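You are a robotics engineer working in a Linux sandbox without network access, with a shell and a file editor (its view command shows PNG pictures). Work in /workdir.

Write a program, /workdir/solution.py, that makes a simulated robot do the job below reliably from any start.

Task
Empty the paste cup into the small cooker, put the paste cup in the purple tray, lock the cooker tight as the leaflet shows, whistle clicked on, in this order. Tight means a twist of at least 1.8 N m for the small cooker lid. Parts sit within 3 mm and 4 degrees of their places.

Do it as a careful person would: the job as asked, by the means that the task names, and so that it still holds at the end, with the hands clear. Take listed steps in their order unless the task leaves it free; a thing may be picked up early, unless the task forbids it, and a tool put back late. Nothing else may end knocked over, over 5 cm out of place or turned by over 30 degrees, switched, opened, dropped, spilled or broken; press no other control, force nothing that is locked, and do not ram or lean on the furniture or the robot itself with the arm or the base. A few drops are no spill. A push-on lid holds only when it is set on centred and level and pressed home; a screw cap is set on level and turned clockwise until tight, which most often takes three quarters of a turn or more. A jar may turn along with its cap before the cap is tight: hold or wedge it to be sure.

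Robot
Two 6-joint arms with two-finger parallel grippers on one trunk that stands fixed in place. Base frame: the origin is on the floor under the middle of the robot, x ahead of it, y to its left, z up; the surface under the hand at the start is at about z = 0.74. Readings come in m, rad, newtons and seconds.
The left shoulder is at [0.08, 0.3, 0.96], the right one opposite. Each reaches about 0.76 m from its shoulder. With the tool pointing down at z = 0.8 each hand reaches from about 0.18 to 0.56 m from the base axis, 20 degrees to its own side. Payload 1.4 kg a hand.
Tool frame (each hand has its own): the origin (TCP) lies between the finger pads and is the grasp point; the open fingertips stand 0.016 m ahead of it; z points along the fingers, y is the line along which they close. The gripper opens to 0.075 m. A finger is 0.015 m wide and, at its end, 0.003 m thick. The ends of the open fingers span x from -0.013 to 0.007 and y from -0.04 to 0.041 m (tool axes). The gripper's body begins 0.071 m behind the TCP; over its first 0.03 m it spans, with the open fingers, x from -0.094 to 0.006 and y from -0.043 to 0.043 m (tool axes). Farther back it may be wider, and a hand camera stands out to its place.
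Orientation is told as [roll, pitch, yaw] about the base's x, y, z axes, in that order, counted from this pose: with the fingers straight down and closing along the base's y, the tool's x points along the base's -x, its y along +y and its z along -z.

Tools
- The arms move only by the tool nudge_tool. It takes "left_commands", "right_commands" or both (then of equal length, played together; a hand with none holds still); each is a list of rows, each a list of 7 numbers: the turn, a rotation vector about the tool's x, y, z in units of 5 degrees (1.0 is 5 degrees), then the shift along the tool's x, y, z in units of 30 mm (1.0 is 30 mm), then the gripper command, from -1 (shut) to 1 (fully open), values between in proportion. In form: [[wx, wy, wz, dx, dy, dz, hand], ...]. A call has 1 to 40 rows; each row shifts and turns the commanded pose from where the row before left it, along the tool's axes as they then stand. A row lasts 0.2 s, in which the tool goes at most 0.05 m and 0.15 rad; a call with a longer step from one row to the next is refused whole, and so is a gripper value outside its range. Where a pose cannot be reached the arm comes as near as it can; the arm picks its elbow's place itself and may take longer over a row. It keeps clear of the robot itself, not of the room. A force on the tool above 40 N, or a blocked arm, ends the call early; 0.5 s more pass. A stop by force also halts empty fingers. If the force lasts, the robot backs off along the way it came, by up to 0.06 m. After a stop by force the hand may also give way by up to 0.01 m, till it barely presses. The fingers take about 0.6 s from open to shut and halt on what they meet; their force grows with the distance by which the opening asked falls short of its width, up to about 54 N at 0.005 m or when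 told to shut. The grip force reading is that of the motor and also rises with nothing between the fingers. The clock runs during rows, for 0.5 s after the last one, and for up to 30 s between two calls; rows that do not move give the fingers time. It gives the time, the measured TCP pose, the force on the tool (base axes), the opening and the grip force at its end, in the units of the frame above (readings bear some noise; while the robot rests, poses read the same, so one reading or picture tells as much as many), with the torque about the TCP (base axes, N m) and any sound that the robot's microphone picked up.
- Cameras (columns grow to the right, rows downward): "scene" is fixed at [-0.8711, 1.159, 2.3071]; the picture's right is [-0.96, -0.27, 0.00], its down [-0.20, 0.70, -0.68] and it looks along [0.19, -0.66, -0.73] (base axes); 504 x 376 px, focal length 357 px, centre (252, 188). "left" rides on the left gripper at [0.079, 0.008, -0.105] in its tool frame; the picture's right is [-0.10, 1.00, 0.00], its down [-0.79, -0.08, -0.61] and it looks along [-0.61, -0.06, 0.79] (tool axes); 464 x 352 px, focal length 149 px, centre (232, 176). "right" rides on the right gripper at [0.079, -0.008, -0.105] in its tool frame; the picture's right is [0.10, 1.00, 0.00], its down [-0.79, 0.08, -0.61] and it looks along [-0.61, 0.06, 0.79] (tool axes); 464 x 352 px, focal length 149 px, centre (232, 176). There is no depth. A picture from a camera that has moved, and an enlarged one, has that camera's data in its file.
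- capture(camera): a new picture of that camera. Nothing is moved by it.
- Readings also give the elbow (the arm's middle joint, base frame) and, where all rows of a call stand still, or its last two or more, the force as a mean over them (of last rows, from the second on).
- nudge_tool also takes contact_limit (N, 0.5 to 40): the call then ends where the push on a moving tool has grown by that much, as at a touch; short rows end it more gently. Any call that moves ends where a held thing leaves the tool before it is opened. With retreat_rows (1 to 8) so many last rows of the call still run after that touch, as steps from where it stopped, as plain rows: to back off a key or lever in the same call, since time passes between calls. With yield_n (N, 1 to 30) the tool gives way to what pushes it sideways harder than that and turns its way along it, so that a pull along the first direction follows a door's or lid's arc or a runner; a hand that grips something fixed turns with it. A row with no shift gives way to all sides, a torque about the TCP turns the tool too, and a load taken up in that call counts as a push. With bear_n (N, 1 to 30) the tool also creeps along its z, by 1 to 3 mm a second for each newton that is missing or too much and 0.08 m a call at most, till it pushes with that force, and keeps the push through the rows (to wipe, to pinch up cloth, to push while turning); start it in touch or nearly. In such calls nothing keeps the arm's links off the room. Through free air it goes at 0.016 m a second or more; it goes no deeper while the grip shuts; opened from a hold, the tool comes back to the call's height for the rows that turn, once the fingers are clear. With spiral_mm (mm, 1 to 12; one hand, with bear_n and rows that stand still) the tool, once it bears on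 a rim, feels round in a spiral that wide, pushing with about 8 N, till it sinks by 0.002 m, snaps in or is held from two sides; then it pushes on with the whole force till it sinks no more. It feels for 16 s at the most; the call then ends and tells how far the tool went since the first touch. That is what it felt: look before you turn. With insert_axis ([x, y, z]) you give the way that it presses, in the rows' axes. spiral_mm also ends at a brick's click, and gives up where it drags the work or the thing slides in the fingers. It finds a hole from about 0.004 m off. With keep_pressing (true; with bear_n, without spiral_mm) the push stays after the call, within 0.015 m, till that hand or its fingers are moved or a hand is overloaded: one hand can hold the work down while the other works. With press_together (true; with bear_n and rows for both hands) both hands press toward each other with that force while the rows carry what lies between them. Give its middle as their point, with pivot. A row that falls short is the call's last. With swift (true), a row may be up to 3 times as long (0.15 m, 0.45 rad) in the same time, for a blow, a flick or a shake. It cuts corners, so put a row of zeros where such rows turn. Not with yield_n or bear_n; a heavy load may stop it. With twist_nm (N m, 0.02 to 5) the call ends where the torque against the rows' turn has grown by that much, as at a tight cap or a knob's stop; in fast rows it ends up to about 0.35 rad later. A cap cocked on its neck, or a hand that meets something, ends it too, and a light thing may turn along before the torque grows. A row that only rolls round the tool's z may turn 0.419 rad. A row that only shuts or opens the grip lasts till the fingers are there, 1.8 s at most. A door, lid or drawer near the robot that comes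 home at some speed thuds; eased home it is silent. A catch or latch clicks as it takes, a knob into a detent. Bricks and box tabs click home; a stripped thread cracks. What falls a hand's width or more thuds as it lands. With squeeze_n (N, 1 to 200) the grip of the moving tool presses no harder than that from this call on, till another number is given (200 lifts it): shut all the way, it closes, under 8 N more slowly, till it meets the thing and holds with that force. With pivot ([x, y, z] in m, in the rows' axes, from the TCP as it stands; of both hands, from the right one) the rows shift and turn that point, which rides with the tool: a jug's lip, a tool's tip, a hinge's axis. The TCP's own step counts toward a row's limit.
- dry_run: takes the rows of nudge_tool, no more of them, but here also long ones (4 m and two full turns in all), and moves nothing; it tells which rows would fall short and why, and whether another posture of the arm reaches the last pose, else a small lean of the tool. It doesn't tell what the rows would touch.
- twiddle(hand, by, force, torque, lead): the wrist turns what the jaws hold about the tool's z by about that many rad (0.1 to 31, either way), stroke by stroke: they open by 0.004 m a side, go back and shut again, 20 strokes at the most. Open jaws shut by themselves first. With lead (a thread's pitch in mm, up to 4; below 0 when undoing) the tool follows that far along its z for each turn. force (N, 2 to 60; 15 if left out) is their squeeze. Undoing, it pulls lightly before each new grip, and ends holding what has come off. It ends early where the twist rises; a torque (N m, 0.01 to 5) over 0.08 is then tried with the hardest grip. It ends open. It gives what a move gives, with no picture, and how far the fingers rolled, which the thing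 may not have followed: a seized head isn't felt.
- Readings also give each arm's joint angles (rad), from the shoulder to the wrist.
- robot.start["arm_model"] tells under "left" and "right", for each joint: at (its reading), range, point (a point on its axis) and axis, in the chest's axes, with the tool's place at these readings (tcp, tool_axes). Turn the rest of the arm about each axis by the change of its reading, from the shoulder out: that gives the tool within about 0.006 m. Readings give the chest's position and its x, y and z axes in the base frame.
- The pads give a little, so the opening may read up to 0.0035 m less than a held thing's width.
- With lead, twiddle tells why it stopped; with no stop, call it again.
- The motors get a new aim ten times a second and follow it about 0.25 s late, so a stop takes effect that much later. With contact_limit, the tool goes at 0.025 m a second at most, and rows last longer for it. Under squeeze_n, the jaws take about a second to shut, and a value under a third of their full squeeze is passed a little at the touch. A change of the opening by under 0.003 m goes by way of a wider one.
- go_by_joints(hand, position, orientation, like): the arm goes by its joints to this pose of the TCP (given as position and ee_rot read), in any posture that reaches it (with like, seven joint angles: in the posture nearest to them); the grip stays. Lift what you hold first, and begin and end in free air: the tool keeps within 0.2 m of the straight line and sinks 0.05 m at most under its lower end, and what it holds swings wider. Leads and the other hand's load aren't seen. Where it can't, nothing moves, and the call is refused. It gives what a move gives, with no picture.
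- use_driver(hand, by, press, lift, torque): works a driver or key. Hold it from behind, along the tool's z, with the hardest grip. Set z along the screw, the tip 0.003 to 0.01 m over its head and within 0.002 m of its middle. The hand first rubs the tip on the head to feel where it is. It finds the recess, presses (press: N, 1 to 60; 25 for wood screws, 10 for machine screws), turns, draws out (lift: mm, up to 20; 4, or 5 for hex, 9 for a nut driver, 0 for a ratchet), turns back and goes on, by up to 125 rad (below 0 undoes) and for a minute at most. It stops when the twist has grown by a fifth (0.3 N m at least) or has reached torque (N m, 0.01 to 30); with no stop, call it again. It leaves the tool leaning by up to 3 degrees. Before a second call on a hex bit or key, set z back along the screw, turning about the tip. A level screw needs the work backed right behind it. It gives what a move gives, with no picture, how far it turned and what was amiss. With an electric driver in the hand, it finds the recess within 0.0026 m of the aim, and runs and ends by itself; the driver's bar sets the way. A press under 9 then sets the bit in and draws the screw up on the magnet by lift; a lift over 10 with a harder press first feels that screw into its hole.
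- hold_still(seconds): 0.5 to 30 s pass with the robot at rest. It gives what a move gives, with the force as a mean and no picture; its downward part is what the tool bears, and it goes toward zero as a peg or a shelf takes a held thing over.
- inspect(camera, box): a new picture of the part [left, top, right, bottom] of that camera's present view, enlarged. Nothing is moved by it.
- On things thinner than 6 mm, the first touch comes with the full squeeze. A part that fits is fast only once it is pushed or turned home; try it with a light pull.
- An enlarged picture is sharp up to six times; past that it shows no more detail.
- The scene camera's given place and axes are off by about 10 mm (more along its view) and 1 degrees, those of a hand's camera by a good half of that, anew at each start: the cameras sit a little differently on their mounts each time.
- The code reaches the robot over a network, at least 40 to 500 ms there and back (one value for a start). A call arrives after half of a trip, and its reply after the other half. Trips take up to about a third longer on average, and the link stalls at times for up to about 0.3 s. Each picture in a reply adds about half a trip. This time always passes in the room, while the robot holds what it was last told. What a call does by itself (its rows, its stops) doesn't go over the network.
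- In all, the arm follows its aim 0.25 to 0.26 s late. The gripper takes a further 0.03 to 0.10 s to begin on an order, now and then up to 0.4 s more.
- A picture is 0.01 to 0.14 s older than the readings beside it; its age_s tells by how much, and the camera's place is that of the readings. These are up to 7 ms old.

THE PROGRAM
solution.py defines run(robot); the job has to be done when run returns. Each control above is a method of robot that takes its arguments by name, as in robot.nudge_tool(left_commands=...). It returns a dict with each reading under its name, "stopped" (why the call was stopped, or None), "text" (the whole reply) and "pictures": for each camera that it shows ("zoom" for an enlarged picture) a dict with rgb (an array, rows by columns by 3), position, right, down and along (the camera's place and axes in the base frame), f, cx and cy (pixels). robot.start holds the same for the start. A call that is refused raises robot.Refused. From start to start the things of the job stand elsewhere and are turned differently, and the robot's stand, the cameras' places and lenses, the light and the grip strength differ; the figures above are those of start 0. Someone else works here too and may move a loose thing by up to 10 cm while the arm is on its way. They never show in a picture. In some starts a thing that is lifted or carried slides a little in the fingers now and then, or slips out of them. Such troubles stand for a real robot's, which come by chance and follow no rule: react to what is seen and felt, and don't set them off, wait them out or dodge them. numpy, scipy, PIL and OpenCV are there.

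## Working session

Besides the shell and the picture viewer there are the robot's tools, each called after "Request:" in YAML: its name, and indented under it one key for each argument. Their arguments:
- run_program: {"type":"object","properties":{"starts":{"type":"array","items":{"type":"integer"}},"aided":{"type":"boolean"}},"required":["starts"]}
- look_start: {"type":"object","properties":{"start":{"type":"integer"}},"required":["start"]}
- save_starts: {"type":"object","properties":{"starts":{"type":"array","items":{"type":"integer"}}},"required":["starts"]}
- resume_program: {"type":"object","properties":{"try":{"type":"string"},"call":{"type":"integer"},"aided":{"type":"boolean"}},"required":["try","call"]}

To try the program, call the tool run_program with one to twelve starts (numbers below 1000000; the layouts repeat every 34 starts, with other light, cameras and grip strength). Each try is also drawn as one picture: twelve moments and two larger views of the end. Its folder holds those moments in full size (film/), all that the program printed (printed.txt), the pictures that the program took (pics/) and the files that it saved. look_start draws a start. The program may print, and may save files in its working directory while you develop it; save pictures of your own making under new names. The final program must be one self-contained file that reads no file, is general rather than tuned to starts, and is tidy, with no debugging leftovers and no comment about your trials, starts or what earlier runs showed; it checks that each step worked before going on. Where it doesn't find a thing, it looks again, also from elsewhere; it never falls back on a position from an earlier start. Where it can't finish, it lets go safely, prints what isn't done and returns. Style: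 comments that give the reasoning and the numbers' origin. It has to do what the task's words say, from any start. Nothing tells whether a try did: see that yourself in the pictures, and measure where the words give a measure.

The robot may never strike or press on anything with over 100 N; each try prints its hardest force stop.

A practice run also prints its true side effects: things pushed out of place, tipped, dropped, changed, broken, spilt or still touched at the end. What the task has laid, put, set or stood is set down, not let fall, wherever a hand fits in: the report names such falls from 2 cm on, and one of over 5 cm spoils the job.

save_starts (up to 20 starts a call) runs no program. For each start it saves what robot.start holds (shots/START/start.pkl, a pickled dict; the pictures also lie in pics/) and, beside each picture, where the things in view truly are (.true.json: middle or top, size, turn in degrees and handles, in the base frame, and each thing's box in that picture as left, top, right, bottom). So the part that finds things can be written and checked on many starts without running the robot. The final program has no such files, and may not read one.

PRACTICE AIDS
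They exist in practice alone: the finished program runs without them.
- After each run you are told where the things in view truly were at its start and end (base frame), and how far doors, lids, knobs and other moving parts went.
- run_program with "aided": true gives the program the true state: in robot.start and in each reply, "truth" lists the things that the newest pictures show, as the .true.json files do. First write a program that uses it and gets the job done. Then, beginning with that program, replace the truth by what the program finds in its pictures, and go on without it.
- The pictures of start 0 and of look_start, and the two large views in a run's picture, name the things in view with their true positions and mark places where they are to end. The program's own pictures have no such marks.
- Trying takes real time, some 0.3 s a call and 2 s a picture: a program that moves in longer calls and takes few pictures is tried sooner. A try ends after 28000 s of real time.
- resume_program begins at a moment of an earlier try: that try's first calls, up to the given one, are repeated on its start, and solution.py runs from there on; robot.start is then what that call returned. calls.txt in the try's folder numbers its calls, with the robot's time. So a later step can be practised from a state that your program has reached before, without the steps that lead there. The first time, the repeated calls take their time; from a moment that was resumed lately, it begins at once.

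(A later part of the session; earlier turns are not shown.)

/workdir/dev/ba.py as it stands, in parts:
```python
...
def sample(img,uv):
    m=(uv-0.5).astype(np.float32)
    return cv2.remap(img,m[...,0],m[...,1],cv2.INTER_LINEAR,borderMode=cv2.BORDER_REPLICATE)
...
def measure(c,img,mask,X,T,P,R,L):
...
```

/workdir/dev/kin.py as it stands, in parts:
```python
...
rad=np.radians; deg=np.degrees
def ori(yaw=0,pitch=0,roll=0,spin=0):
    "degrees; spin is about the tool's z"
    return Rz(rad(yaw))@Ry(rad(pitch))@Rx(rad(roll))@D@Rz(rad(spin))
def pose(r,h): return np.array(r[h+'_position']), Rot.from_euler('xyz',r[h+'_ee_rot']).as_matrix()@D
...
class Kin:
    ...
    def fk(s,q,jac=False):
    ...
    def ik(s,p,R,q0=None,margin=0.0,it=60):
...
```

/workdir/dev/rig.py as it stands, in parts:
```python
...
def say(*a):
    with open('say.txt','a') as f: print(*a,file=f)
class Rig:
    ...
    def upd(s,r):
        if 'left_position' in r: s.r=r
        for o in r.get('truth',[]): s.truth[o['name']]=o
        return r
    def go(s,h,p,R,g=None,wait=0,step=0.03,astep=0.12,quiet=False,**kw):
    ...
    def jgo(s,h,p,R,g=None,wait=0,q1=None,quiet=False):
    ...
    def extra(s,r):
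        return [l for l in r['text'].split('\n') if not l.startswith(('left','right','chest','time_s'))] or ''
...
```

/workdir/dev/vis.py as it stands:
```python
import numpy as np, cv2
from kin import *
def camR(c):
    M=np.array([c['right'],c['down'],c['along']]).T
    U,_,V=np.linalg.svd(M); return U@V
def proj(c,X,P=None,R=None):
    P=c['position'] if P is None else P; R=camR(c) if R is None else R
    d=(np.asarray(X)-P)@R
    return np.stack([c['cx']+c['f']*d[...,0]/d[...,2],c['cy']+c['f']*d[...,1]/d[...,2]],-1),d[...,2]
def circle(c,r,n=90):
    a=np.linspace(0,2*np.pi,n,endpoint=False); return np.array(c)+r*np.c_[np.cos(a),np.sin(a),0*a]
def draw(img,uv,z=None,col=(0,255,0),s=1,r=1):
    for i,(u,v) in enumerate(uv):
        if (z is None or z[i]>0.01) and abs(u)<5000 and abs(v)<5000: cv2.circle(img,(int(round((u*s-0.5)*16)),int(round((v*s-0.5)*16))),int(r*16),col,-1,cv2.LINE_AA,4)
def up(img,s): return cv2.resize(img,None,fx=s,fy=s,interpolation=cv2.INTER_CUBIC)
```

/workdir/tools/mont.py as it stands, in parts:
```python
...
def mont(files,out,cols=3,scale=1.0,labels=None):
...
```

View /workdir/tmp/m.png

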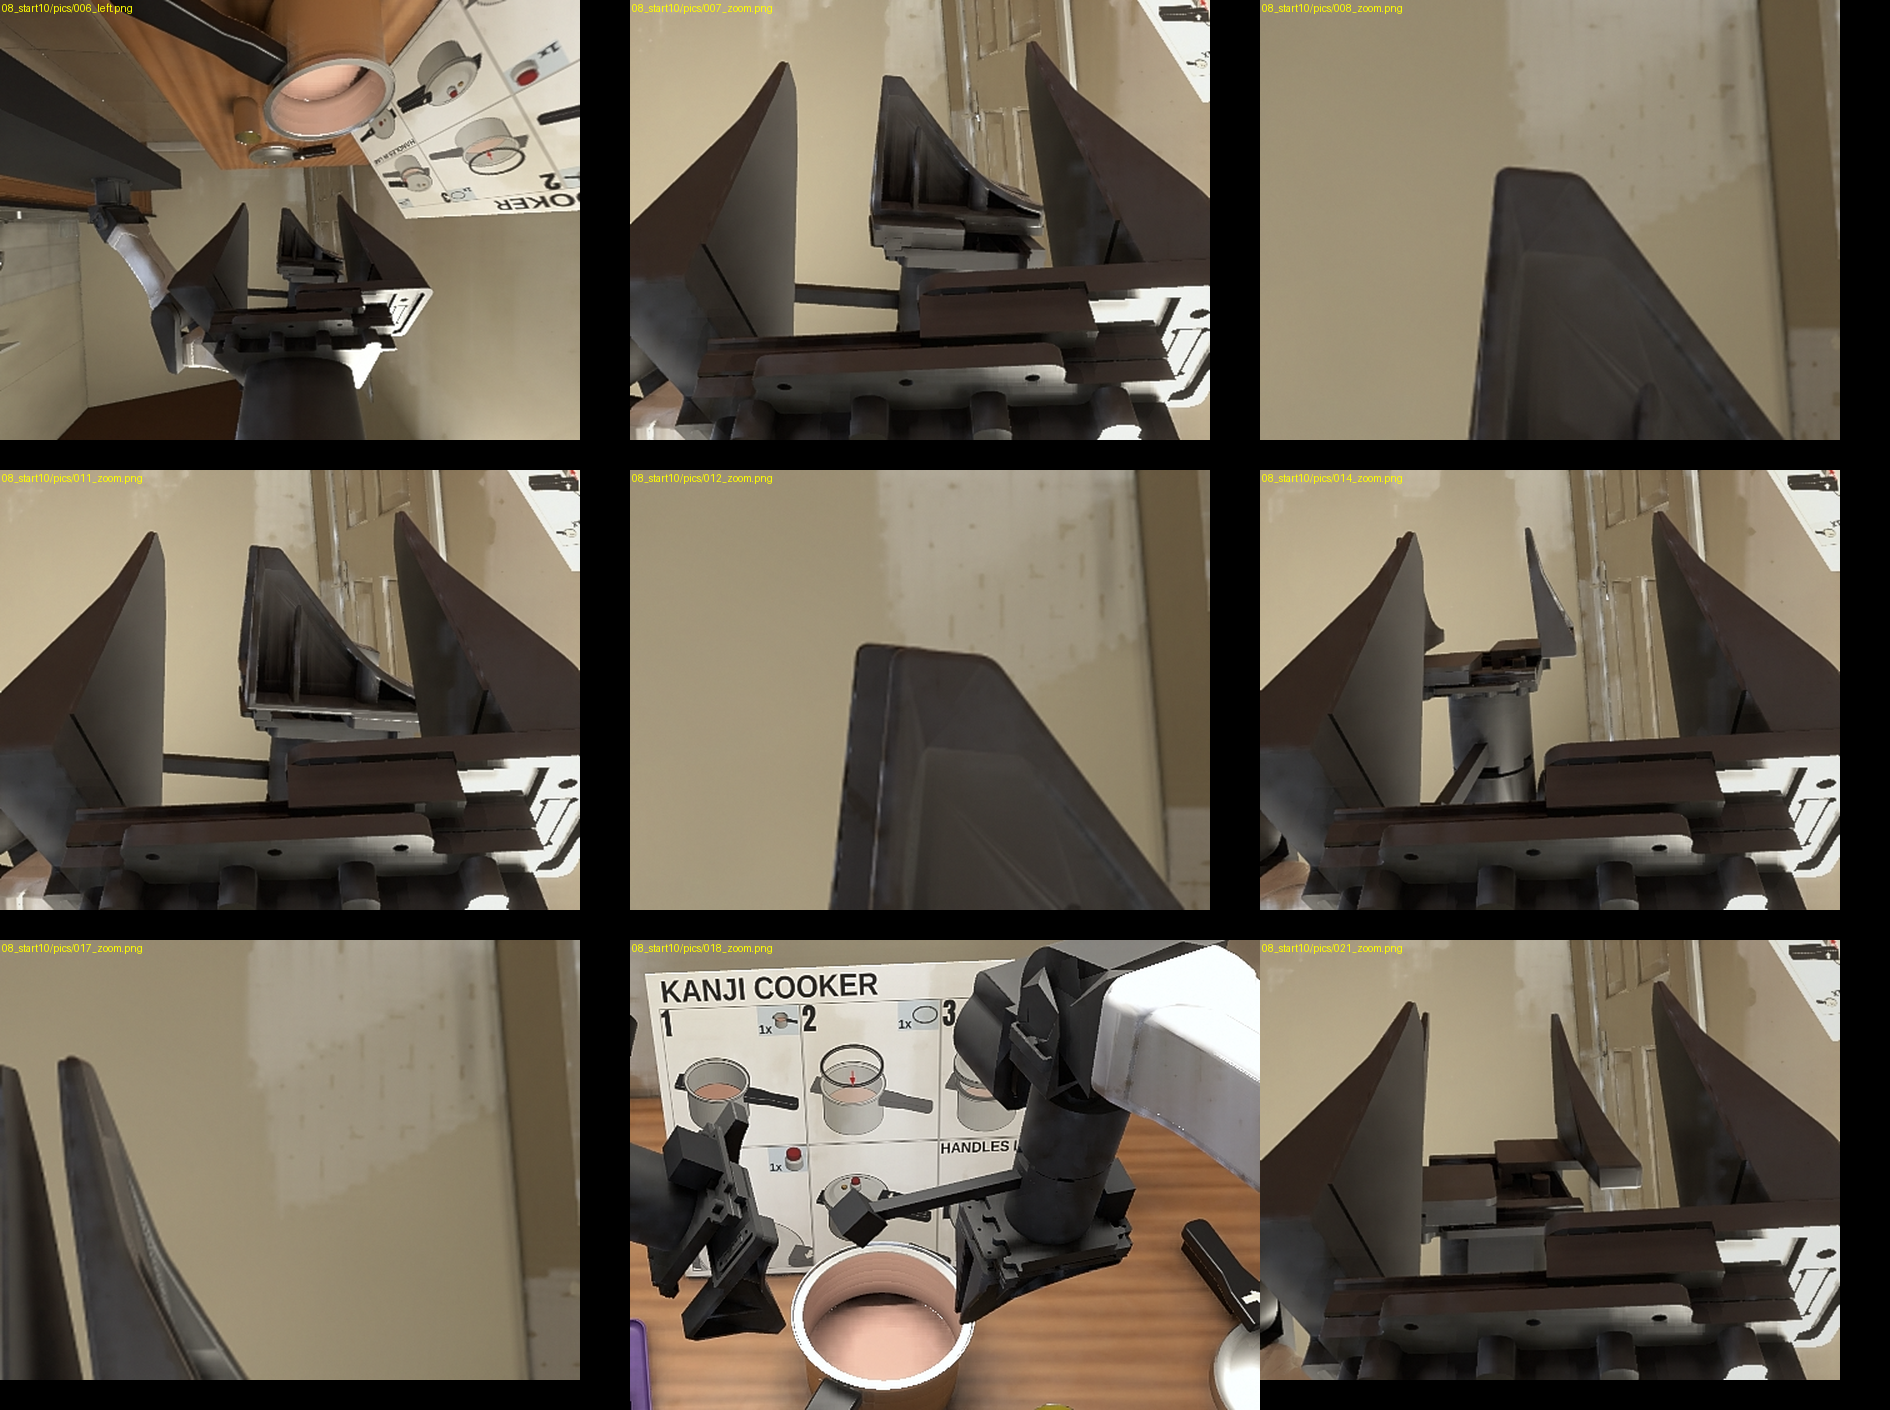

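```bash
cd /workdir; cat > tmp/fing.py <<'E'
import sys,pickle,copy; sys.path[:0]=['dev','tools']
from ba import *; from mont import mont
from scipy.optimize import least_squares
np.set_printoptions(precision=2,suppress=True,linewidth=200)
def nominal(h):
    sg=1 if h=='left' else -1
    along=np.array([-0.610,-0.060*sg,0.790]); along/=np.linalg.norm(along); right=np.cross(along,[0,0,1.]); right/=np.linalg.norm(right); 
    if right[1]<0: right=-right
    return np.array([0.0792,0.0079*sg,-0.1048]),np.c_[right,np.cross(along,right),along]
ZA=np.array([16,14.5,8,0,-8,-16,-24,-32,-40.]); ZB=np.array([16,14.5,0,-15,-30.])
TH=np.array([1.5,2.5,4,5.5,8,11,14.5,18,21.5]); XB=np.array([-4,-6.5,-16.5,-27,-38.])
def model(m,w):
    th=m[:9];xb=m[9:14];gap=m[14];y0=m[15]
    za=np.linspace(13.5,-38,36); zb=np.linspace(13,-22,24); X=[];T=[]
    for s in(1,-1):
        A=np.c_[6+0*za,w*500+y0+np.interp(-za,-ZA,th),za]
        B=np.c_[np.interp(-zb,-ZB,xb),w*500+y0+gap*(16-zb)/100,zb]
        xe=np.linspace(2,-3,4);E=np.c_[xe,w*500+y0+0*xe,16+0*xe]
        ye=np.array([0.7,1.0,1.3]);F=np.c_[5.5+0*ye,w*500+y0+ye,m[16]+0*ye]
        for C in(A,B,E,F):
            C=C*[1,s,1]*1e-3; t=np.gradient(C,axis=0); X.append(C);T.append(t/np.linalg.norm(t,axis=1)[:,None])
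    return np.vstack(X),np.vstack(T)
sets=[]
for run,ss in(('007',(0,2,4)),):
  for s in ss:
    L=pickle.load(open(f'runs/{run}_start{s}/log.pkl','rb'))
    for h in('left','right'): sets.append((s,h,[(e['cam'],e['r'][h+'_width']) for e in L if e['tag']=='fingerzoom' and e['h']==h and e['r'][h+'_width']>0.01]))
for s in range(1,40):
    st=pickle.load(open(f'shots/{s}/start.pkl','rb'))
    for h in('left','right'): sets.append((s,h,[(st['pictures'][h],st[h+'_width'])]))
m=np.r_[TH,XB,3,0,16.]; m0=m.copy()
def cam(h,a): P,R=nominal(h); return P+R@a[3:]*1e-3,R@rv(rad(a[:3]))
def prep(c): return cv2.GaussianBlur(np.sqrt(c['rgb'].astype(np.float32)/255),(0,0),0.7)
A=[];rng=np.random.default_rng(0)
for s,h,ps in sets:
    c,w=ps[-1]; X,T=model(m,w); g=prep(c).max(2); g=cv2.GaussianBlur(g,(0,0),c['f']/148)
    best=(-9,None);a0=np.zeros(6)
    uv=proj(c,X,*cam(h,a0))[0]; t=proj(c,X+1e-3*T,*cam(h,a0))[0]-uv; t/=np.linalg.norm(t,axis=1)[:,None]; n=np.c_[t[:,1],-t[:,0]]
    sgn=np.r_[[1]*36,[-1]*24,[-1]*4,[1]*3]; sgn=np.r_[-sgn,sgn]; n=n*sgn[:,None]*c['f']/148*1.5
    for sc,N in((1,1500),(0.3,300),(0.1,300)):
        for d in rng.normal(size=(N,3))*[5,5,12]*sc:
            a=a0+np.r_[0,0,0,d]; uv=proj(c,X,*cam(h,a))[0]; v=np.abs(np.clip(sample(g,(uv+n)[None])-sample(g,(uv-n)[None]),-.2,.2).mean())
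            if v>best[0]: best=(v,a)
        a0=best[1]
    A.append(a0)
A=np.array(A); sigA=np.r_[0.5,0.5,0.5,5,5,12]
for it,L in enumerate((3,2,1.5,1,1,1)):
    N=len(m)+6*len(sets); x=np.r_[m,A.ravel()]; sig=np.r_[[3]*len(m),np.tile(sigA,len(sets))]; H=np.diag(1/sig**2); b=(x-np.r_[m0,np.zeros(A.size)])/sig**2; tot=[];ims=[]
    for i,(s,h,ps) in enumerate(sets):
        for c,w in ps:
            X,T=model(m,w); img=prep(c); k=c['f']/148; mm,n,ok=measure(c,img,np.ones(img.shape[:2],np.uint8),X,T,*cam(h,A[i]),L*k)
            def res(m,a): return ((proj(c,model(m,w)[0][ok],*cam(h,a))[0]-mm[ok])*n[ok]).sum(1)
            r=res(m,A[i]); J=np.array([res(m+e*.01,A[i]) for e in np.eye(len(m))]+[res(m,A[i]+e*.01) for e in np.eye(6)]); J=(J-r).T/.01; wt=4/(1+(r/(0.3*L*k))**2)
            ix=np.r_[np.arange(len(m)),len(m)+6*i+np.arange(6)]; H[np.ix_(ix,ix)]+=J.T@(J*wt[:,None]); b[ix]+=J.T@(wt*r); tot.append(np.median(abs(r)))
            if k>1.5 and i in(0,3,4):
                im=up(c['rgb'],2); draw(im,proj(c,X,*cam(h,A[i]))[0],s=2); ims.append(im[:400])
    x=x-np.linalg.solve(H,b); m=x[:len(m)];A=x[len(m):].reshape(-1,6); print(it,np.median(tot),np.mean(tot[:12]),max(tot))
print(m); print('mean',A[6:].mean(0),'sd',A[6:].std(0),'max',abs(A[6:]).max(0))
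for (s,h,_),a in list(zip(sets,A))[:14]: print(s,h,a)
mont(ims,'tmp/m.png',2,1)
E
time python3 tmp/fing.py
```

```text
0 0.5599282095195595 1.0793710772668315 1.4005378590232196
1 0.08954359517492058 0.19828532591342138 0.33380649238785004
2 0.0820390242577842 0.16539170761149027 0.2379193805760142
3 0.07711214944707226 0.1422801617598589 0.20940433442567763
4 0.0738260314773201 0.13660166728221304 0.20948918163757352
5 0.0700584485219359 0.13864884930776253 0.21188214276268275
[  1.5    3.14   4.29   5.79   7.12  10.09  13.57  16.96  20.33  -4.    -6.46 -21.12 -33.05 -45.28   4.09  -0.12  17.14]
mean [ 0.08 -0.04 -0.01  0.28 -1.65  1.41] sd [0.26 0.18 0.31 3.31 3.37 5.97] max [ 0.7   0.47  0.85  9.54  8.58 16.04]
0 left [-0.6  -0.51  0.23 -0.96  3.31  4.48]
0 right [-0.31 -0.06 -0.63  6.9  -0.44 -6.58]
2 left [ 0.01  0.11 -0.03  3.27  3.49  6.15]
2 right [-0.14 -0.17  0.64  2.85 -8.06 14.97]
4 left [-0.08 -0.25 -0.01 -4.68 -4.42 -7.36]
4 right [ 0.04  0.44  0.42 -1.74 -1.09  4.13]
1 left [-0.03 -0.22 -0.73 -5.19  1.32  2.63]
1 right [-0.44 -0.07 -0.48  6.42 -1.02  1.59]
2 left [ 0.16 -0.01  0.04  3.59  3.1   7.48]
2 right [ 0.11  0.2   0.47  1.85 -7.91 16.04]
3 left [ 0.29  0.1   0.17 -0.87  3.26  0.59]
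3 right [ 0.55 -0.05  0.36 -3.2  -1.28  0.18]
4 left [ 0.29 -0.27 -0.02 -4.69 -4.09 -7.12]
4 right [-0.09  0.03  0.31 -0.72 -2.06  4.73]
real	2m13.974s
user	2m12.447s
sys	0m0.912s
```

View /workdir/tmp/m.png

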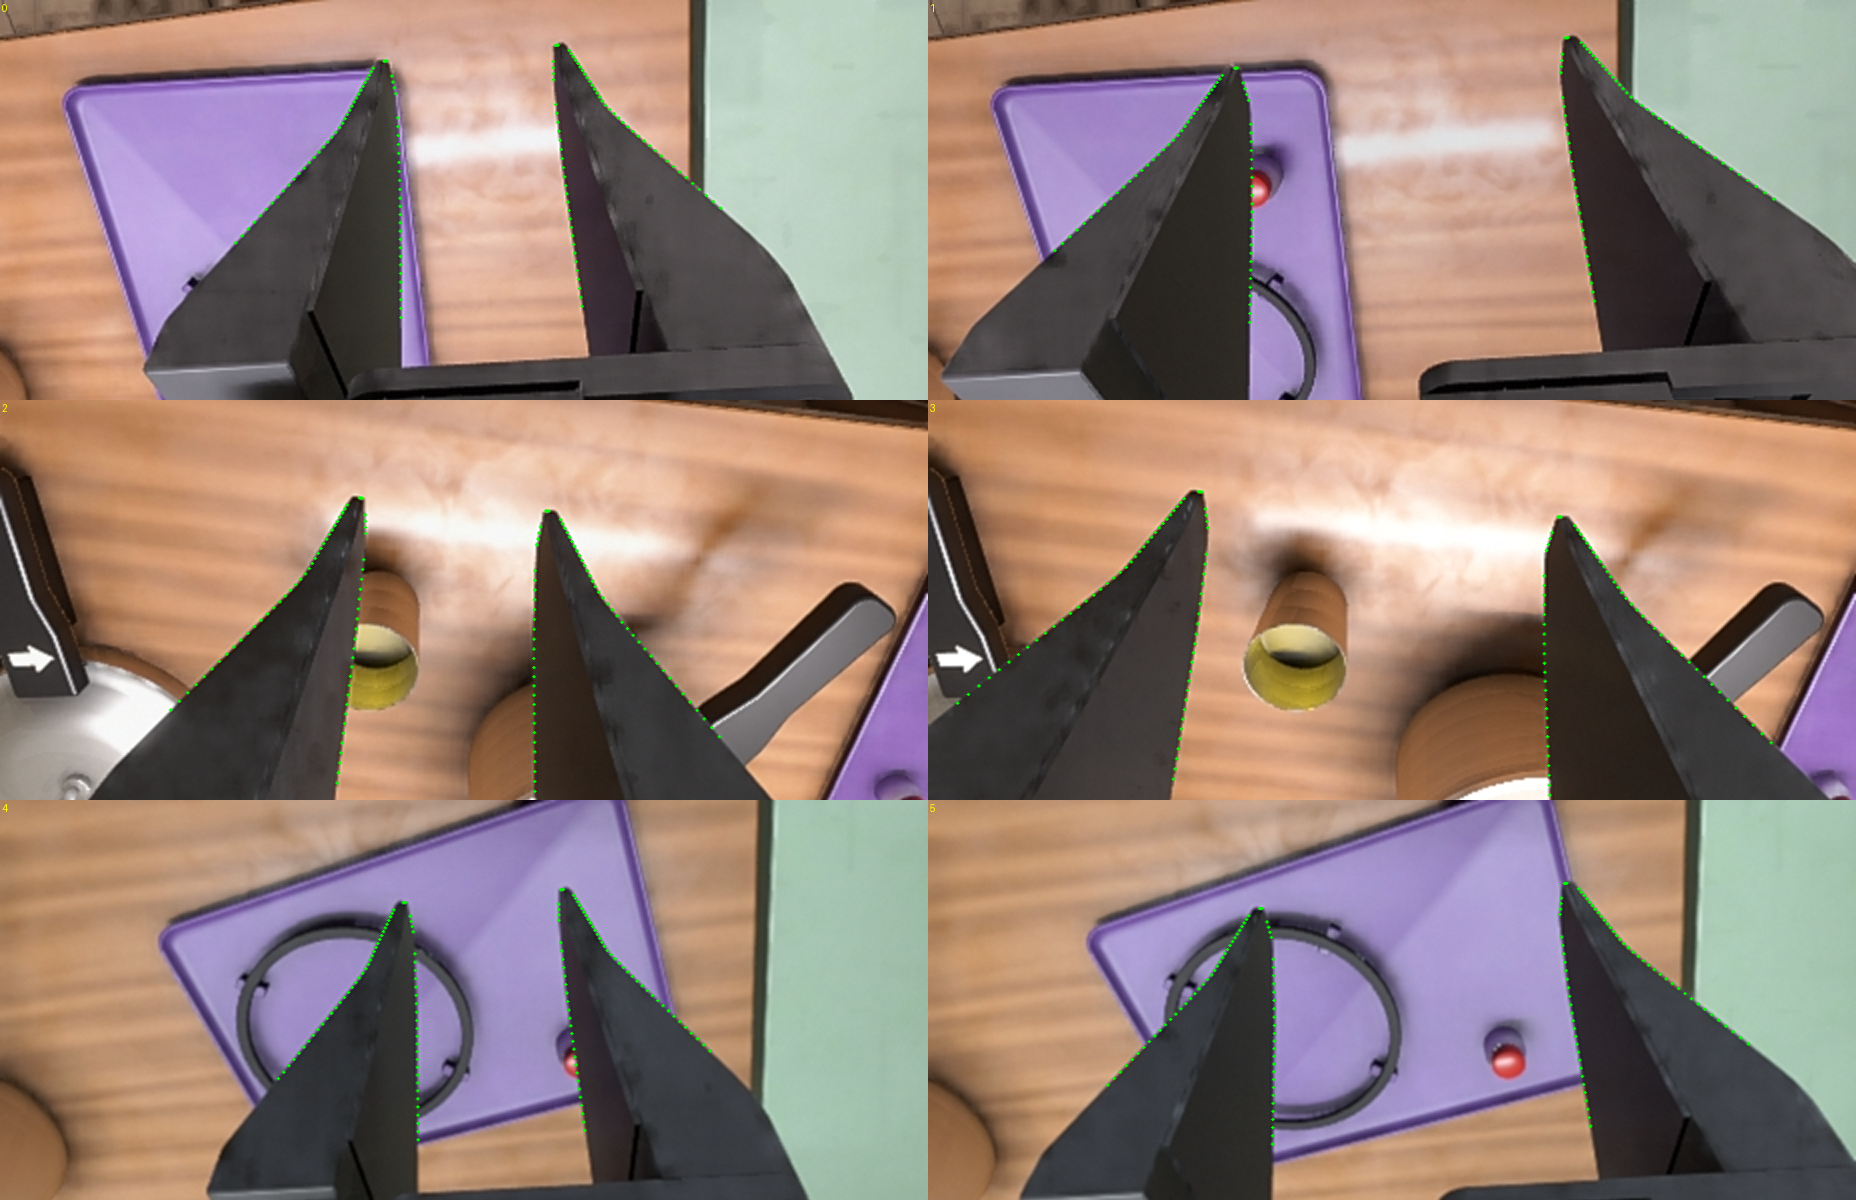

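```bash
cd /workdir; cat > solution.py <<'E'
import sys; sys.path.insert(0,'/workdir/dev')
from rig import *
def run(robot):
    G=Rig(robot); rng=np.random.default_rng(1); h='right'; K=G.K[h]; rec=[]
    def note(tag):
        r=G.r; q=G.q(h); qc,_=K.ik(*G.cmd[h],q); J=K.fk(q,True)[2]
        rec.append(dict(tag=tag,q=q,qc=qc,J=J,F=np.array(r[h+'_contact_force']),T=np.array(r[h+'_wrist_torque']),pose=pose(r,h),cmd=G.cmd[h]))
    def hold(tag,t=1.5):
        r=G.upd(robot.hold_still(seconds=t)); note(tag); say('hold',tag,pose(r,h)[0],r[h+'_contact_force'],r[h+'_wrist_torque'],G.extra(r),[k for k in r if 'mean' in k or 'force' in k])
    G.go(h,[0.40,-0.3,0.97],ori(0,-20),wait=4); q0,_=K.ik(*G.cmd[h],G.q(h))
    for i in range(30):
        q=q0+rng.normal(size=6)*rad(3 if i<15 else 1)
        G.jgo(h,None,None,q1=q); note('moved'); hold('rest')
    G.jgo(h,[0.33,-0.22,0.85],ori(0,-15),g=-1,wait=3); note('a')
    G.go(h,[0.33,-0.22,0.78],ori(0,-15),wait=3); hold('b')
    r=G.go(h,[0.33,-0.22,0.70],ori(0,-15),step=0.01,contact_limit=5); say(r['text']); note('touch'); hold('touch')
    G.go(h,*G.cmd[h],wait=2); hold('zero')
    for i in range(4): G.go(h,G.cmd[h][0]+[0,0,-0.01],G.cmd[h][1],wait=2); hold('push')
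    for i in range(7): G.go(h,G.cmd[h][0]+[0,0,0.01],G.cmd[h][1],wait=2); hold('up')
    r=G.go(h,*G.cmd[h],wait=10,bear_n=10); say(r['text']); hold('bear')
    G.go(h,G.cmd[h][0]+[0,0,0.05],G.cmd[h][1],wait=2); hold('up')
    r=robot.dry_run(right_commands=[[0,0,0,0,0,-20,1]]); say(r)
    pickle.dump(rec,open('rec.pkl','wb'))
E
```

```text
(no output)
```

Request:
run_program:
  starts: [0]
  aided: true

```text
start 0: the program ran to its end; ended at 157 s after 95 calls; force stops 1, the hardest at 47 N; side effects: none; picture: runs/009_start0/film.png
truly, at the start (base frame, m): paste cup middle [0.437, -0.315, 0.776], turned -90.0 degrees; small cooker middle [0.509, -0.157, 0.794], turned 150.0 degrees; kanji tray top [0.491, 0.119, 0.744], turned -93.0 degrees; gasket middle [0.546, 0.115, 0.757], turned -93.0 degrees; small cooker lid middle [0.468, -0.527, 0.765], turned -145.0 degrees; red-topped whistle middle [0.41, 0.184, 0.759], turned 87.0 degrees; purple tray middle [0.491, 0.119, 0.747], turned -93.0 degrees; leaflet middle [0.787, -0.185, 0.873], turned -90.0 degrees
truly, at the end (base frame, m): paste cup middle [0.437, -0.315, 0.776], turned -90.0 degrees; small cooker middle [0.509, -0.157, 0.794], turned 150.0 degrees; kanji tray top [0.491, 0.119, 0.744], turned -93.0 degrees; gasket middle [0.546, 0.115, 0.757], turned -93.0 degrees; small cooker lid middle [0.468, -0.527, 0.765], turned -145.0 degrees; red-topped whistle middle [0.41, 0.184, 0.759], turned 87.0 degrees; purple tray middle [0.491, 0.119, 0.747], turned -93.0 degrees; leaflet middle [0.787, -0.185, 0.873], turned -90.0 degrees
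```

```bash
cd /workdir; d=$(ls -d runs/* | tail -1); tail -n +60 $d/say.txt | grep -v '^left\|^chest' | cut -c1-330; python3 - $d <<'E'
import pickle,sys,numpy as np
np.set_printoptions(precision=2,suppress=True,linewidth=200)
R=pickle.load(open(sys.argv[1]+'/rec.pkl','rb'))
S=[r for r in R if r['tag']=='rest']; Mv=[r for r in R if r['tag']=='moved']
d=np.array([r['qc']-r['q'] for r in S]); t=np.array([r['J'].T@np.r_[r['F'],r['T']] for r in S])
for j in range(6):
    p=np.polyfit(d[:,j],t[:,j],1); print(j,p,np.std(t[:,j]-np.polyval(p,d[:,j])))
for a,b,m in zip(S,S[1:],Mv[1:]): print('cmdstep',np.degrees(b['qc']-a['qc']),'moved',np.degrees(b['q']-a['q']),'lag',np.degrees(b['qc']-b['q']),'creep',np.degrees(b['q']-m['q']))
E
```

```text
right t 93.3 p [ 0.4008 -0.3085  0.9712] dp [-6.6  2.5  2. ] dR [-0.3  0.5  1.2] F [-1.3, 0.3, 0.1] T [-0.01, 0.02, 0.04] w 0.0752 0.1  
hold rest [ 0.4018 -0.3091  0.9709] [-1.2, 0.7, -1.5] [0.0, 0.08, 0.04]  ['left_contact_force', 'left_mean force', 'left_grip_force', 'right_contact_force', 'right_mean force', 'right_grip_force']
right t 97.8 p [ 0.3309 -0.221   0.8515] dp [ 0.9 -1.   1.5] dR [0.2 0.2 0.3] F [0.7, -0.3, 0.4] T [0.0, 0.02, 0.02] w 0.0 41.5  
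right t 99.7 p [ 0.3347 -0.2198  0.7858] dp [4.7 0.2 5.8] dR [ 0.5 -0.5  0.4] F [-0.7, -0.7, 1.3] T [0.02, 0.03, 0.04] w 0.0 41.7  
hold b [ 0.3345 -0.2198  0.7857] [0.3, -0.2, 0.8] [0.02, 0.05, 0.05]  ['left_contact_force', 'left_mean force', 'left_grip_force', 'right_contact_force', 'right_mean force', 'right_grip_force']
right t 104.3 p [ 0.3329 -0.2199  0.7567] dp [ 2.9  0.1 56.7] dR [ 0.4 -0.1  0.1] F [-0.1, 0.5, 4.7] T [-0.05, 0.01, 0.0] w 0.0 41.7 stopped in row 5 (right hand): the force on the tool changed by as much as was asked; the commanded pose now lies on the row's line, as far along as the tool got ["stopped in row 5 (right hand): th
time_s: 104.3
right_position: [0.3329, -0.2199, 0.7567]
right_ee_rot: [0.007, -0.263, 0.0]
right_contact_force: [-0.1, 0.5, 4.7]
right_wrist_torque: [-0.05, 0.01, 0.0]
right_width: 0.0
right_grip_force: 41.7
right_joint angles: [0.283, 0.379, 0.0, 2.379, 0.127, 1.637, 0.272]
right_elbow: [0.1738, -0.2689, 1.2054]
right joints allow a turn about the tool's z of: [1.745, -2.443]
stopped in row 5 (right hand): the force on the tool changed by as much as was asked; the commanded pose now lies on the row's line, as far along as the tool got
hold touch [ 0.3327 -0.2196  0.7568] [1.6, 0.3, 1.4] [0.01, 0.04, 0.03]  ['left_contact_force', 'left_mean force', 'left_grip_force', 'right_contact_force', 'right_mean force', 'right_grip_force']
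right t 107.7 p [ 0.3327 -0.2196  0.7568] dp [ 2.7  0.4 56.8] dR [ 0.4 -0.1  0.2] F [1.9, 0.3, 1.1] T [0.01, 0.03, 0.03] w 0.0 41.4  
hold zero [ 0.3327 -0.2196  0.7568] [1.0, 0.2, 0.8] [0.01, -0.01, -0.03]  ['left_contact_force', 'left_mean force', 'left_grip_force', 'right_contact_force', 'right_mean force', 'right_grip_force']
right t 111.2 p [ 0.3328 -0.2197  0.7562] dp [ 2.8  0.3 66.2] dR [ 0.4 -0.1  0.2] F [-1.9, -1.1, 10.8] T [-0.05, 0.08, 0.02] w 0.0 41.3  
hold push [ 0.3328 -0.2197  0.7562] [-0.9, -0.9, 12.2] [0.0, 0.13, 0.0]  ['left_contact_force', 'left_mean force', 'left_grip_force', 'right_contact_force', 'right_mean force', 'right_grip_force']
right t 114.7 p [ 0.3329 -0.2197  0.7556] dp [ 2.9  0.3 75.6] dR [ 0.3 -0.1  0.2] F [-4.9, -2.0, 22.0] T [-0.05, 0.13, 0.03] w 0.0 41.9  
hold push [ 0.3329 -0.2197  0.7556] [-4.9, -1.3, 24.6] [0.01, 0.14, -0.02]  ['left_contact_force', 'left_mean force', 'left_grip_force', 'right_contact_force', 'right_mean force', 'right_grip_force']
right t 118.1 p [ 0.3308 -0.2203  0.7524] dp [ 0.8 -0.3 82.4] dR [0.1 0.4 0.1] F [-6.9, -2.6, 33.8] T [0.0, 0.15, -0.04] w 0.0 41.9  
hold push [ 0.3308 -0.2203  0.7524] [-7.6, -3.6, 33.4] [-0.02, 0.13, -0.03]  ['left_contact_force', 'left_mean force', 'left_grip_force', 'right_contact_force', 'right_mean force', 'right_grip_force']
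right t 121.4 p [ 0.3333 -0.2198  0.7561] dp [ 3.3  0.2 96.1] dR [ 0.1 -0.   0.3] F [-0.8, -0.7, 9.5] T [0.01, 0.02, 0.01] w 0.0009 3.7 stopped in row 3 (right hand): the force on the tool passed its limit at 47 N (the readings are from after the stop); the commanded pose is now the measured one ['stops so far: 1, the hardest at
hold push [ 0.3333 -0.22    0.7565] [-0.7, -1.3, 5.5] [0.0, 0.02, -0.02] ['stops so far: 1, the hardest at 47 N'] ['left_contact_force', 'left_mean force', 'left_grip_force', 'right_contact_force', 'right_mean force', 'right_grip_force']
right t 124.9 p [ 0.3328 -0.2199  0.7569] dp [ 2.8  0.1 86.9] dR [-0.   0.1  0.4] F [0.0, -0.4, 0.0] T [0.02, -0.02, 0.02] w 0.0 0.0  ['stops so far: 1, the hardest at 47 N']
hold up [ 0.3309 -0.2203  0.7571] [0.0, 0.7, -1.4] [0.01, -0.01, 0.01] ['stops so far: 1, the hardest at 47 N'] ['left_contact_force', 'left_mean force', 'left_grip_force', 'right_contact_force', 'right_mean force', 'right_grip_force']
right t 128.3 p [ 0.3262 -0.2216  0.7645] dp [-3.8 -1.6 84.5] dR [-0.4  1.4  0.4] F [0.5, 0.4, -1.4] T [-0.01, -0.06, 0.02] w 0.0 0.0  ['stops so far: 1, the hardest at 47 N']
hold up [ 0.3264 -0.2215  0.7646] [0.4, 0.2, -1.1] [0.03, -0.03, 0.01] ['stops so far: 1, the hardest at 47 N'] ['left_contact_force', 'left_mean force', 'left_grip_force', 'right_contact_force', 'right_mean force', 'right_grip_force']
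right t 131.8 p [ 0.3263 -0.2218  0.775 ] dp [-3.7 -1.8 85. ] dR [-0.4  1.5  0.4] F [-0.9, 0.3, -1.1] T [-0.01, -0.04, 0.01] w 0.0 0.1  ['stops so far: 1, the hardest at 47 N']
hold up [ 0.3265 -0.2217  0.7752] [-0.7, 0.0, -1.5] [-0.01, -0.04, 0.0] ['stops so far: 1, the hardest at 47 N'] ['left_contact_force', 'left_mean force', 'left_grip_force', 'right_contact_force', 'right_mean force', 'right_grip_force']
right t 135.3 p [ 0.3269 -0.2219  0.7842] dp [-3.1 -1.9 84.2] dR [-0.4  1.5  0.3] F [0.3, -0.6, -1.0] T [-0.03, -0.03, -0.02] w 0.0 0.1  ['stops so far: 1, the hardest at 47 N']
hold up [ 0.3271 -0.2219  0.7844] [-0.8, 0.1, -1.3] [-0.03, 0.0, -0.02] ['stops so far: 1, the hardest at 47 N'] ['left_contact_force', 'left_mean force', 'left_grip_force', 'right_contact_force', 'right_mean force', 'right_grip_force']
right t 138.7 p [ 0.3259 -0.222   0.7939] dp [-4.1 -2.  83.9] dR [-0.4  1.5  0.4] F [0.6, -0.1, -0.5] T [0.0, -0.04, -0.02] w 0.0 0.0  ['stops so far: 1, the hardest at 47 N']
hold up [ 0.3261 -0.2219  0.7941] [0.1, -0.2, -1.1] [-0.02, -0.01, 0.02] ['stops so far: 1, the hardest at 47 N'] ['left_contact_force', 'left_mean force', 'left_grip_force', 'right_contact_force', 'right_mean force', 'right_grip_force']
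right t 142.2 p [ 0.3258 -0.2225  0.8037] dp [-4.2 -2.5 83.7] dR [-0.4  1.5  0.3] F [-0.1, -0.5, -0.9] T [0.01, -0.01, -0.02] w 0.0 0.1  ['stops so far: 1, the hardest at 47 N']
hold up [ 0.326  -0.2224  0.8039] [0.3, 0.2, -1.1] [-0.03, -0.01, -0.02] ['stops so far: 1, the hardest at 47 N'] ['left_contact_force', 'left_mean force', 'left_grip_force', 'right_contact_force', 'right_mean force', 'right_grip_force']
right t 145.6 p [ 0.3262 -0.2219  0.8136] dp [-3.8 -1.9 83.6] dR [-0.4  1.5  0.4] F [0.5, -0.5, -1.0] T [0.03, -0.04, 0.01] w 0.0 0.1  ['stops so far: 1, the hardest at 47 N']
hold up [ 0.3264 -0.2218  0.8138] [-0.2, 0.0, -2.1] [0.0, -0.07, 0.02] ['stops so far: 1, the hardest at 47 N'] ['left_contact_force', 'left_mean force', 'left_grip_force', 'right_contact_force', 'right_mean force', 'right_grip_force']
right t 150.7 p [ 0.3404 -0.219   0.7808] dp [10.4  1.  50.8] dR [-0.2  0.7  0.1] F [-0.1, 0.5, 1.2] T [-0.01, 0.07, -0.02] w 0.0 0.0  ['stops so far: 1, the hardest at 47 N']
time_s: 150.7
right_position: [0.3404, -0.219, 0.7808]
right_ee_rot: [-0.003, -0.25, 0.003]
right_contact_force: [-0.1, 0.5, 1.2]
right_mean force: [-0.84, -0.1, 0.31]
right_wrist_torque: [-0.01, 0.07, -0.02]
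right_width: 0.0
right_grip_force: 0.0
right_joint angles: [0.281, 0.326, 0.0, 2.309, 0.265, 1.641, 0.269]
right_elbow: [0.1638, -0.2721, 1.2096]
right joints allow a turn about the tool's z of: [1.745, -2.443]
stops so far: 1, the hardest at 47 N
hold bear [ 0.3413 -0.2189  0.7802] [-1.5, 0.4, 0.6] [-0.03, -0.01, -0.03] ['stops so far: 1, the hardest at 47 N'] ['left_contact_force', 'left_mean force', 'left_grip_force', 'right_contact_force', 'right_mean force', 'right_grip_force']
right t 154.3 p [ 0.3411 -0.2195  0.8199] dp [11.1  0.5 39.9] dR [-0.3  1.   0.2] F [0.3, 0.9, 0.0] T [-0.04, -0.01, 0.0] w 0.0 0.0  ['stops so far: 1, the hardest at 47 N']
hold up [ 0.3409 -0.2197  0.82  ] [-0.3, 1.7, -1.1] [0.02, -0.01, -0.01] ['stops so far: 1, the hardest at 47 N'] ['left_contact_force', 'left_mean force', 'left_grip_force', 'right_contact_force', 'right_mean force', 'right_grip_force']
{'stopped': None, 'text': 'right hand would fall short: row 1 (row 1: joint 4 at its end (1 is at the shoulder); short by 0.331 m and 0.0 rad; no clear posture reaches the last pose from here)', 'right hand would fall short': 'row 1 (row 1: joint 4 at its end (1 is at the shoulder); short by 0.331 m and 0.0 rad; no clear posture
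0 [-5.56 -0.01] 0.14588929397716502
1 [1.81 0.06] 0.25092978642856606
2 [-23.04   0.01] 0.3132754545261502
3 [2.06 0.04] 0.2688562875470404
4 [1.11 0.01] 0.07060912017879448
5 [-1.63 -0.01] 0.02270938309334085
cmdstep [-2.65 -0.7   0.09  4.79 -2.63  0.3 ] moved [-1.83 -0.11  0.4   2.75 -1.6   0.29] lag [-0.3  -0.13  0.78  0.92 -0.51  0.43] creep [-0.23  0.    0.    0.86 -0.34  0.11]
cmdstep [-0.6  -2.23 -2.54  0.91  0.03 -2.52] moved [-0.46 -1.72 -0.46  0.92 -0.06 -1.38] lag [-0.44 -0.64 -1.3   0.92 -0.42 -0.71] creep [-0.06 -0.4  -0.4   0.17  0.   -0.34]
cmdstep [-0.14 -0.29  1.47 -2.61  3.76  3.9 ] moved [ 0.   -0.06  0.   -0.97  2.86  2.86] lag [-0.58 -0.88  0.17 -0.72  0.48  0.32] creep [ 0.    0.    0.   -0.29  0.8   0.92]
cmdstep [-5.78 -4.89 -0.55 -0.46 -3.24 -2.37] moved [-5.84 -5.21  0.   -0.11 -2.12 -1.38] lag [-0.52 -0.55 -0.38 -1.06 -0.64 -0.67] creep [ 0.    0.    0.    0.   -0.52 -0.29]
cmdstep [14.49  2.31 -0.59  7.38  1.31  1.33] moved [13.69  0.69 -0.11  5.21  0.    0.17] lag [ 0.28  1.08 -0.86  1.11  0.67  0.49] creep [ 0.17  0.11 -0.11  0.8   0.    0.11]
cmdstep [-7.89 -1.59  1.61 -5.78 -5.61 -4.03] moved [-7.28 -0.11  0.52 -3.84 -4.07 -2.86] lag [-0.34 -0.4   0.24 -0.83 -0.88 -0.68] creep [-0.29  0.    0.   -0.8  -1.09 -0.8 ]
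cmdstep [ 1.32  2.11 -0.78 -0.06  3.77  0.54] moved [ 0.69  0.74  0.   -0.29  2.41  0.  ] lag [ 0.3   0.96 -0.54 -0.6   0.49 -0.15] creep [0.06 0.34 0.   0.   0.69 0.  ]
cmdstep [ 1.99  5.51  1.25 -2.73  2.09  0.01] moved [ 2.12  5.67  0.46 -2.41  2.06  0.  ] lag [ 0.17  0.79  0.26 -0.93  0.51 -0.13] creep [ 0.11  0.17  0.   -0.11  0.17  0.  ]
cmdstep [ 0.85 -5.88  1.76  2.41 -5.94  0.56] moved [ 0.57 -4.41  1.09  0.92 -5.1   0.  ] lag [ 0.45 -0.67  0.94  0.56 -0.33  0.42] creep [ 0.   -0.52  0.    0.29 -1.55  0.  ]
cmdstep [-2.47  4.03 -5.68 -3.27  4.34 -0.45] moved [-1.66  2.81 -3.9  -1.72  3.21  0.  ] lag [-0.36  0.55 -0.85 -0.99  0.81 -0.03] creep [ 0.    0.17 -0.34 -0.11  0.4   0.  ]
cmdstep [ 0.54  1.45 -1.98  4.07  3.08  0.5 ] moved [ 0.17  1.2  -1.89  2.29  3.21  0.  ] lag [ 0.02  0.79 -0.94  0.78  0.67  0.47] creep [ 0.    0.   -0.11  0.86  0.57  0.  ]
cmdstep [-3.14 -0.01  5.69  1.94 -4.71 -3.55] moved [-2.86  0.    4.13  1.95 -3.61 -2.41] lag [-0.26  0.79  0.62  0.78 -0.43 -0.67] creep [ 0.    0.    0.11  0.11 -0.63 -0.4 ]
cmdstep [ 2.1  -3.59  1.55 -2.09 -3.86  0.85] moved [ 1.38 -1.72  1.2  -0.11 -3.9   0.  ] lag [ 0.47 -1.08  0.97 -1.19 -0.4   0.18] creep [ 0.11 -0.34  0.   -0.11 -0.92  0.  ]
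cmdstep [ 2.99  3.36 -4.22 -0.62  6.23  5.01] moved [ 2.98  1.32 -2.01 -1.09  5.1   4.58] lag [ 0.48  0.96 -1.24 -0.72  0.73  0.61] creep [ 0.    0.11 -0.17 -0.17  1.26  1.09]
cmdstep [-1.78 -1.77  1.8  -0.23 -0.26 -3.66] moved [-0.97 -0.11  0.17 -0.52  0.11 -2.58] lag [-0.33 -0.7   0.39 -0.44  0.35 -0.48] creep [-0.11  0.    0.06  0.    0.11 -0.17]
cmdstep [-1.02 -0.23 -1.32  0.58 -1.71  3.11] moved [-1.03  0.   -0.06  0.   -1.09  1.95] lag [-0.31 -0.92 -0.88  0.14 -0.27  0.68] creep [-0.23  0.    0.    0.   -0.4   0.  ]
cmdstep [ 0.02  0.64  2.64  0.05 -0.23 -2.37] moved [ 0.    0.    1.09  0.   -0.11 -0.86] lag [-0.3  -0.29  0.67  0.19 -0.38 -0.83] creep [ 0.    0.    0.11  0.    0.   -0.17]
cmdstep [ 1.88 -0.78 -1.91 -0.24  0.69  2.36] moved [ 1.43  0.   -0.11  0.    0.23  0.97] lag [ 0.15 -1.07 -1.12 -0.05  0.07  0.56] creep [ 0.23  0.   -0.11  0.    0.11  0.29]
cmdstep [-1.72  0.13 -0.03  0.33 -0.84 -0.19] moved [-1.2  -0.06 -0.11  0.   -0.52  0.  ] lag [-0.37 -0.88 -1.03  0.28 -0.25  0.37] creep [-0.17 -0.06  0.    0.   -0.17  0.  ]
cmdstep [ 1.49 -1.54 -1.75  0.15  3.58 -1.67] moved [ 0.57 -1.2  -1.66  0.    2.81 -0.69] lag [ 0.55 -1.22 -1.12  0.42  0.52 -0.61] creep [ 0.06 -0.17 -0.17  0.    0.63 -0.23]
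cmdstep [-2.77  2.1   1.64 -1.12 -2.89  1.53] moved [-2.06  0.06  0.06  0.   -2.01  0.29] lag [-0.16  0.83  0.46 -0.7  -0.37  0.64] creep [-0.17  0.    0.06  0.   -0.52  0.17]
cmdstep [ 0.85 -0.31  0.66 -0.34  0.03 -1.48] moved [ 0.4   0.    0.63 -0.29  0.   -0.06] lag [ 0.28  0.52  0.49 -0.75 -0.34 -0.78] creep [0.11 0.   0.29 0.   0.   0.  ]
cmdstep [ 0.41 -1.41 -0.9   2.29  0.26  0.89] moved [ 0.29 -0.06 -0.11  0.8   0.11  0.06] lag [ 0.4  -0.83 -0.3   0.74 -0.19  0.05] creep [ 0.11 -0.06  0.    0.52  0.11  0.06]
cmdstep [ 0.51  0.72  0.84 -1.02  0.34 -1.1 ] moved [ 0.4   0.06  0.11  0.    0.   -0.4 ] lag [ 0.51 -0.17  0.43 -0.28  0.15 -0.65] creep [ 0.    0.06  0.    0.    0.   -0.23]
cmdstep [ 0.32 -0.17 -0.82 -1.33 -0.67  2.79] moved [ 0.4   0.   -0.11 -0.92 -0.11  1.49] lag [ 0.43 -0.34 -0.28 -0.69 -0.41  0.65] creep [ 0.    0.   -0.11 -0.29  0.    0.46]
cmdstep [-2.01  0.74 -1.07  0.9   1.29 -1.86] moved [-1.38  0.   -0.17  0.    0.29 -0.86] lag [-0.21  0.4  -1.18  0.21  0.59 -0.36] creep [-0.17  0.   -0.17  0.    0.11 -0.17]
cmdstep [0.55 0.08 2.83 0.67 1.07 0.44] moved [0.06 0.   0.97 0.4  0.92 0.  ] lag [0.28 0.48 0.67 0.47 0.75 0.09] creep [0.   0.   0.29 0.4  0.11 0.  ]
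cmdstep [ 0.04 -0.36 -0.77 -0.55 -2.   -0.03] moved [ 0.23  0.    0.   -0.11 -0.63  0.06] lag [ 0.09  0.12 -0.1   0.03 -0.62 -0.  ] creep [ 0.    0.    0.    0.   -0.23  0.06]
cmdstep [-1.09  0.95 -0.49 -1.29  0.66  1.13] moved [-0.63  0.11  0.   -0.46  0.11  0.4 ] lag [-0.36  0.96 -0.59 -0.8  -0.08  0.73] creep [-0.23  0.    0.   -0.17  0.    0.06]
```

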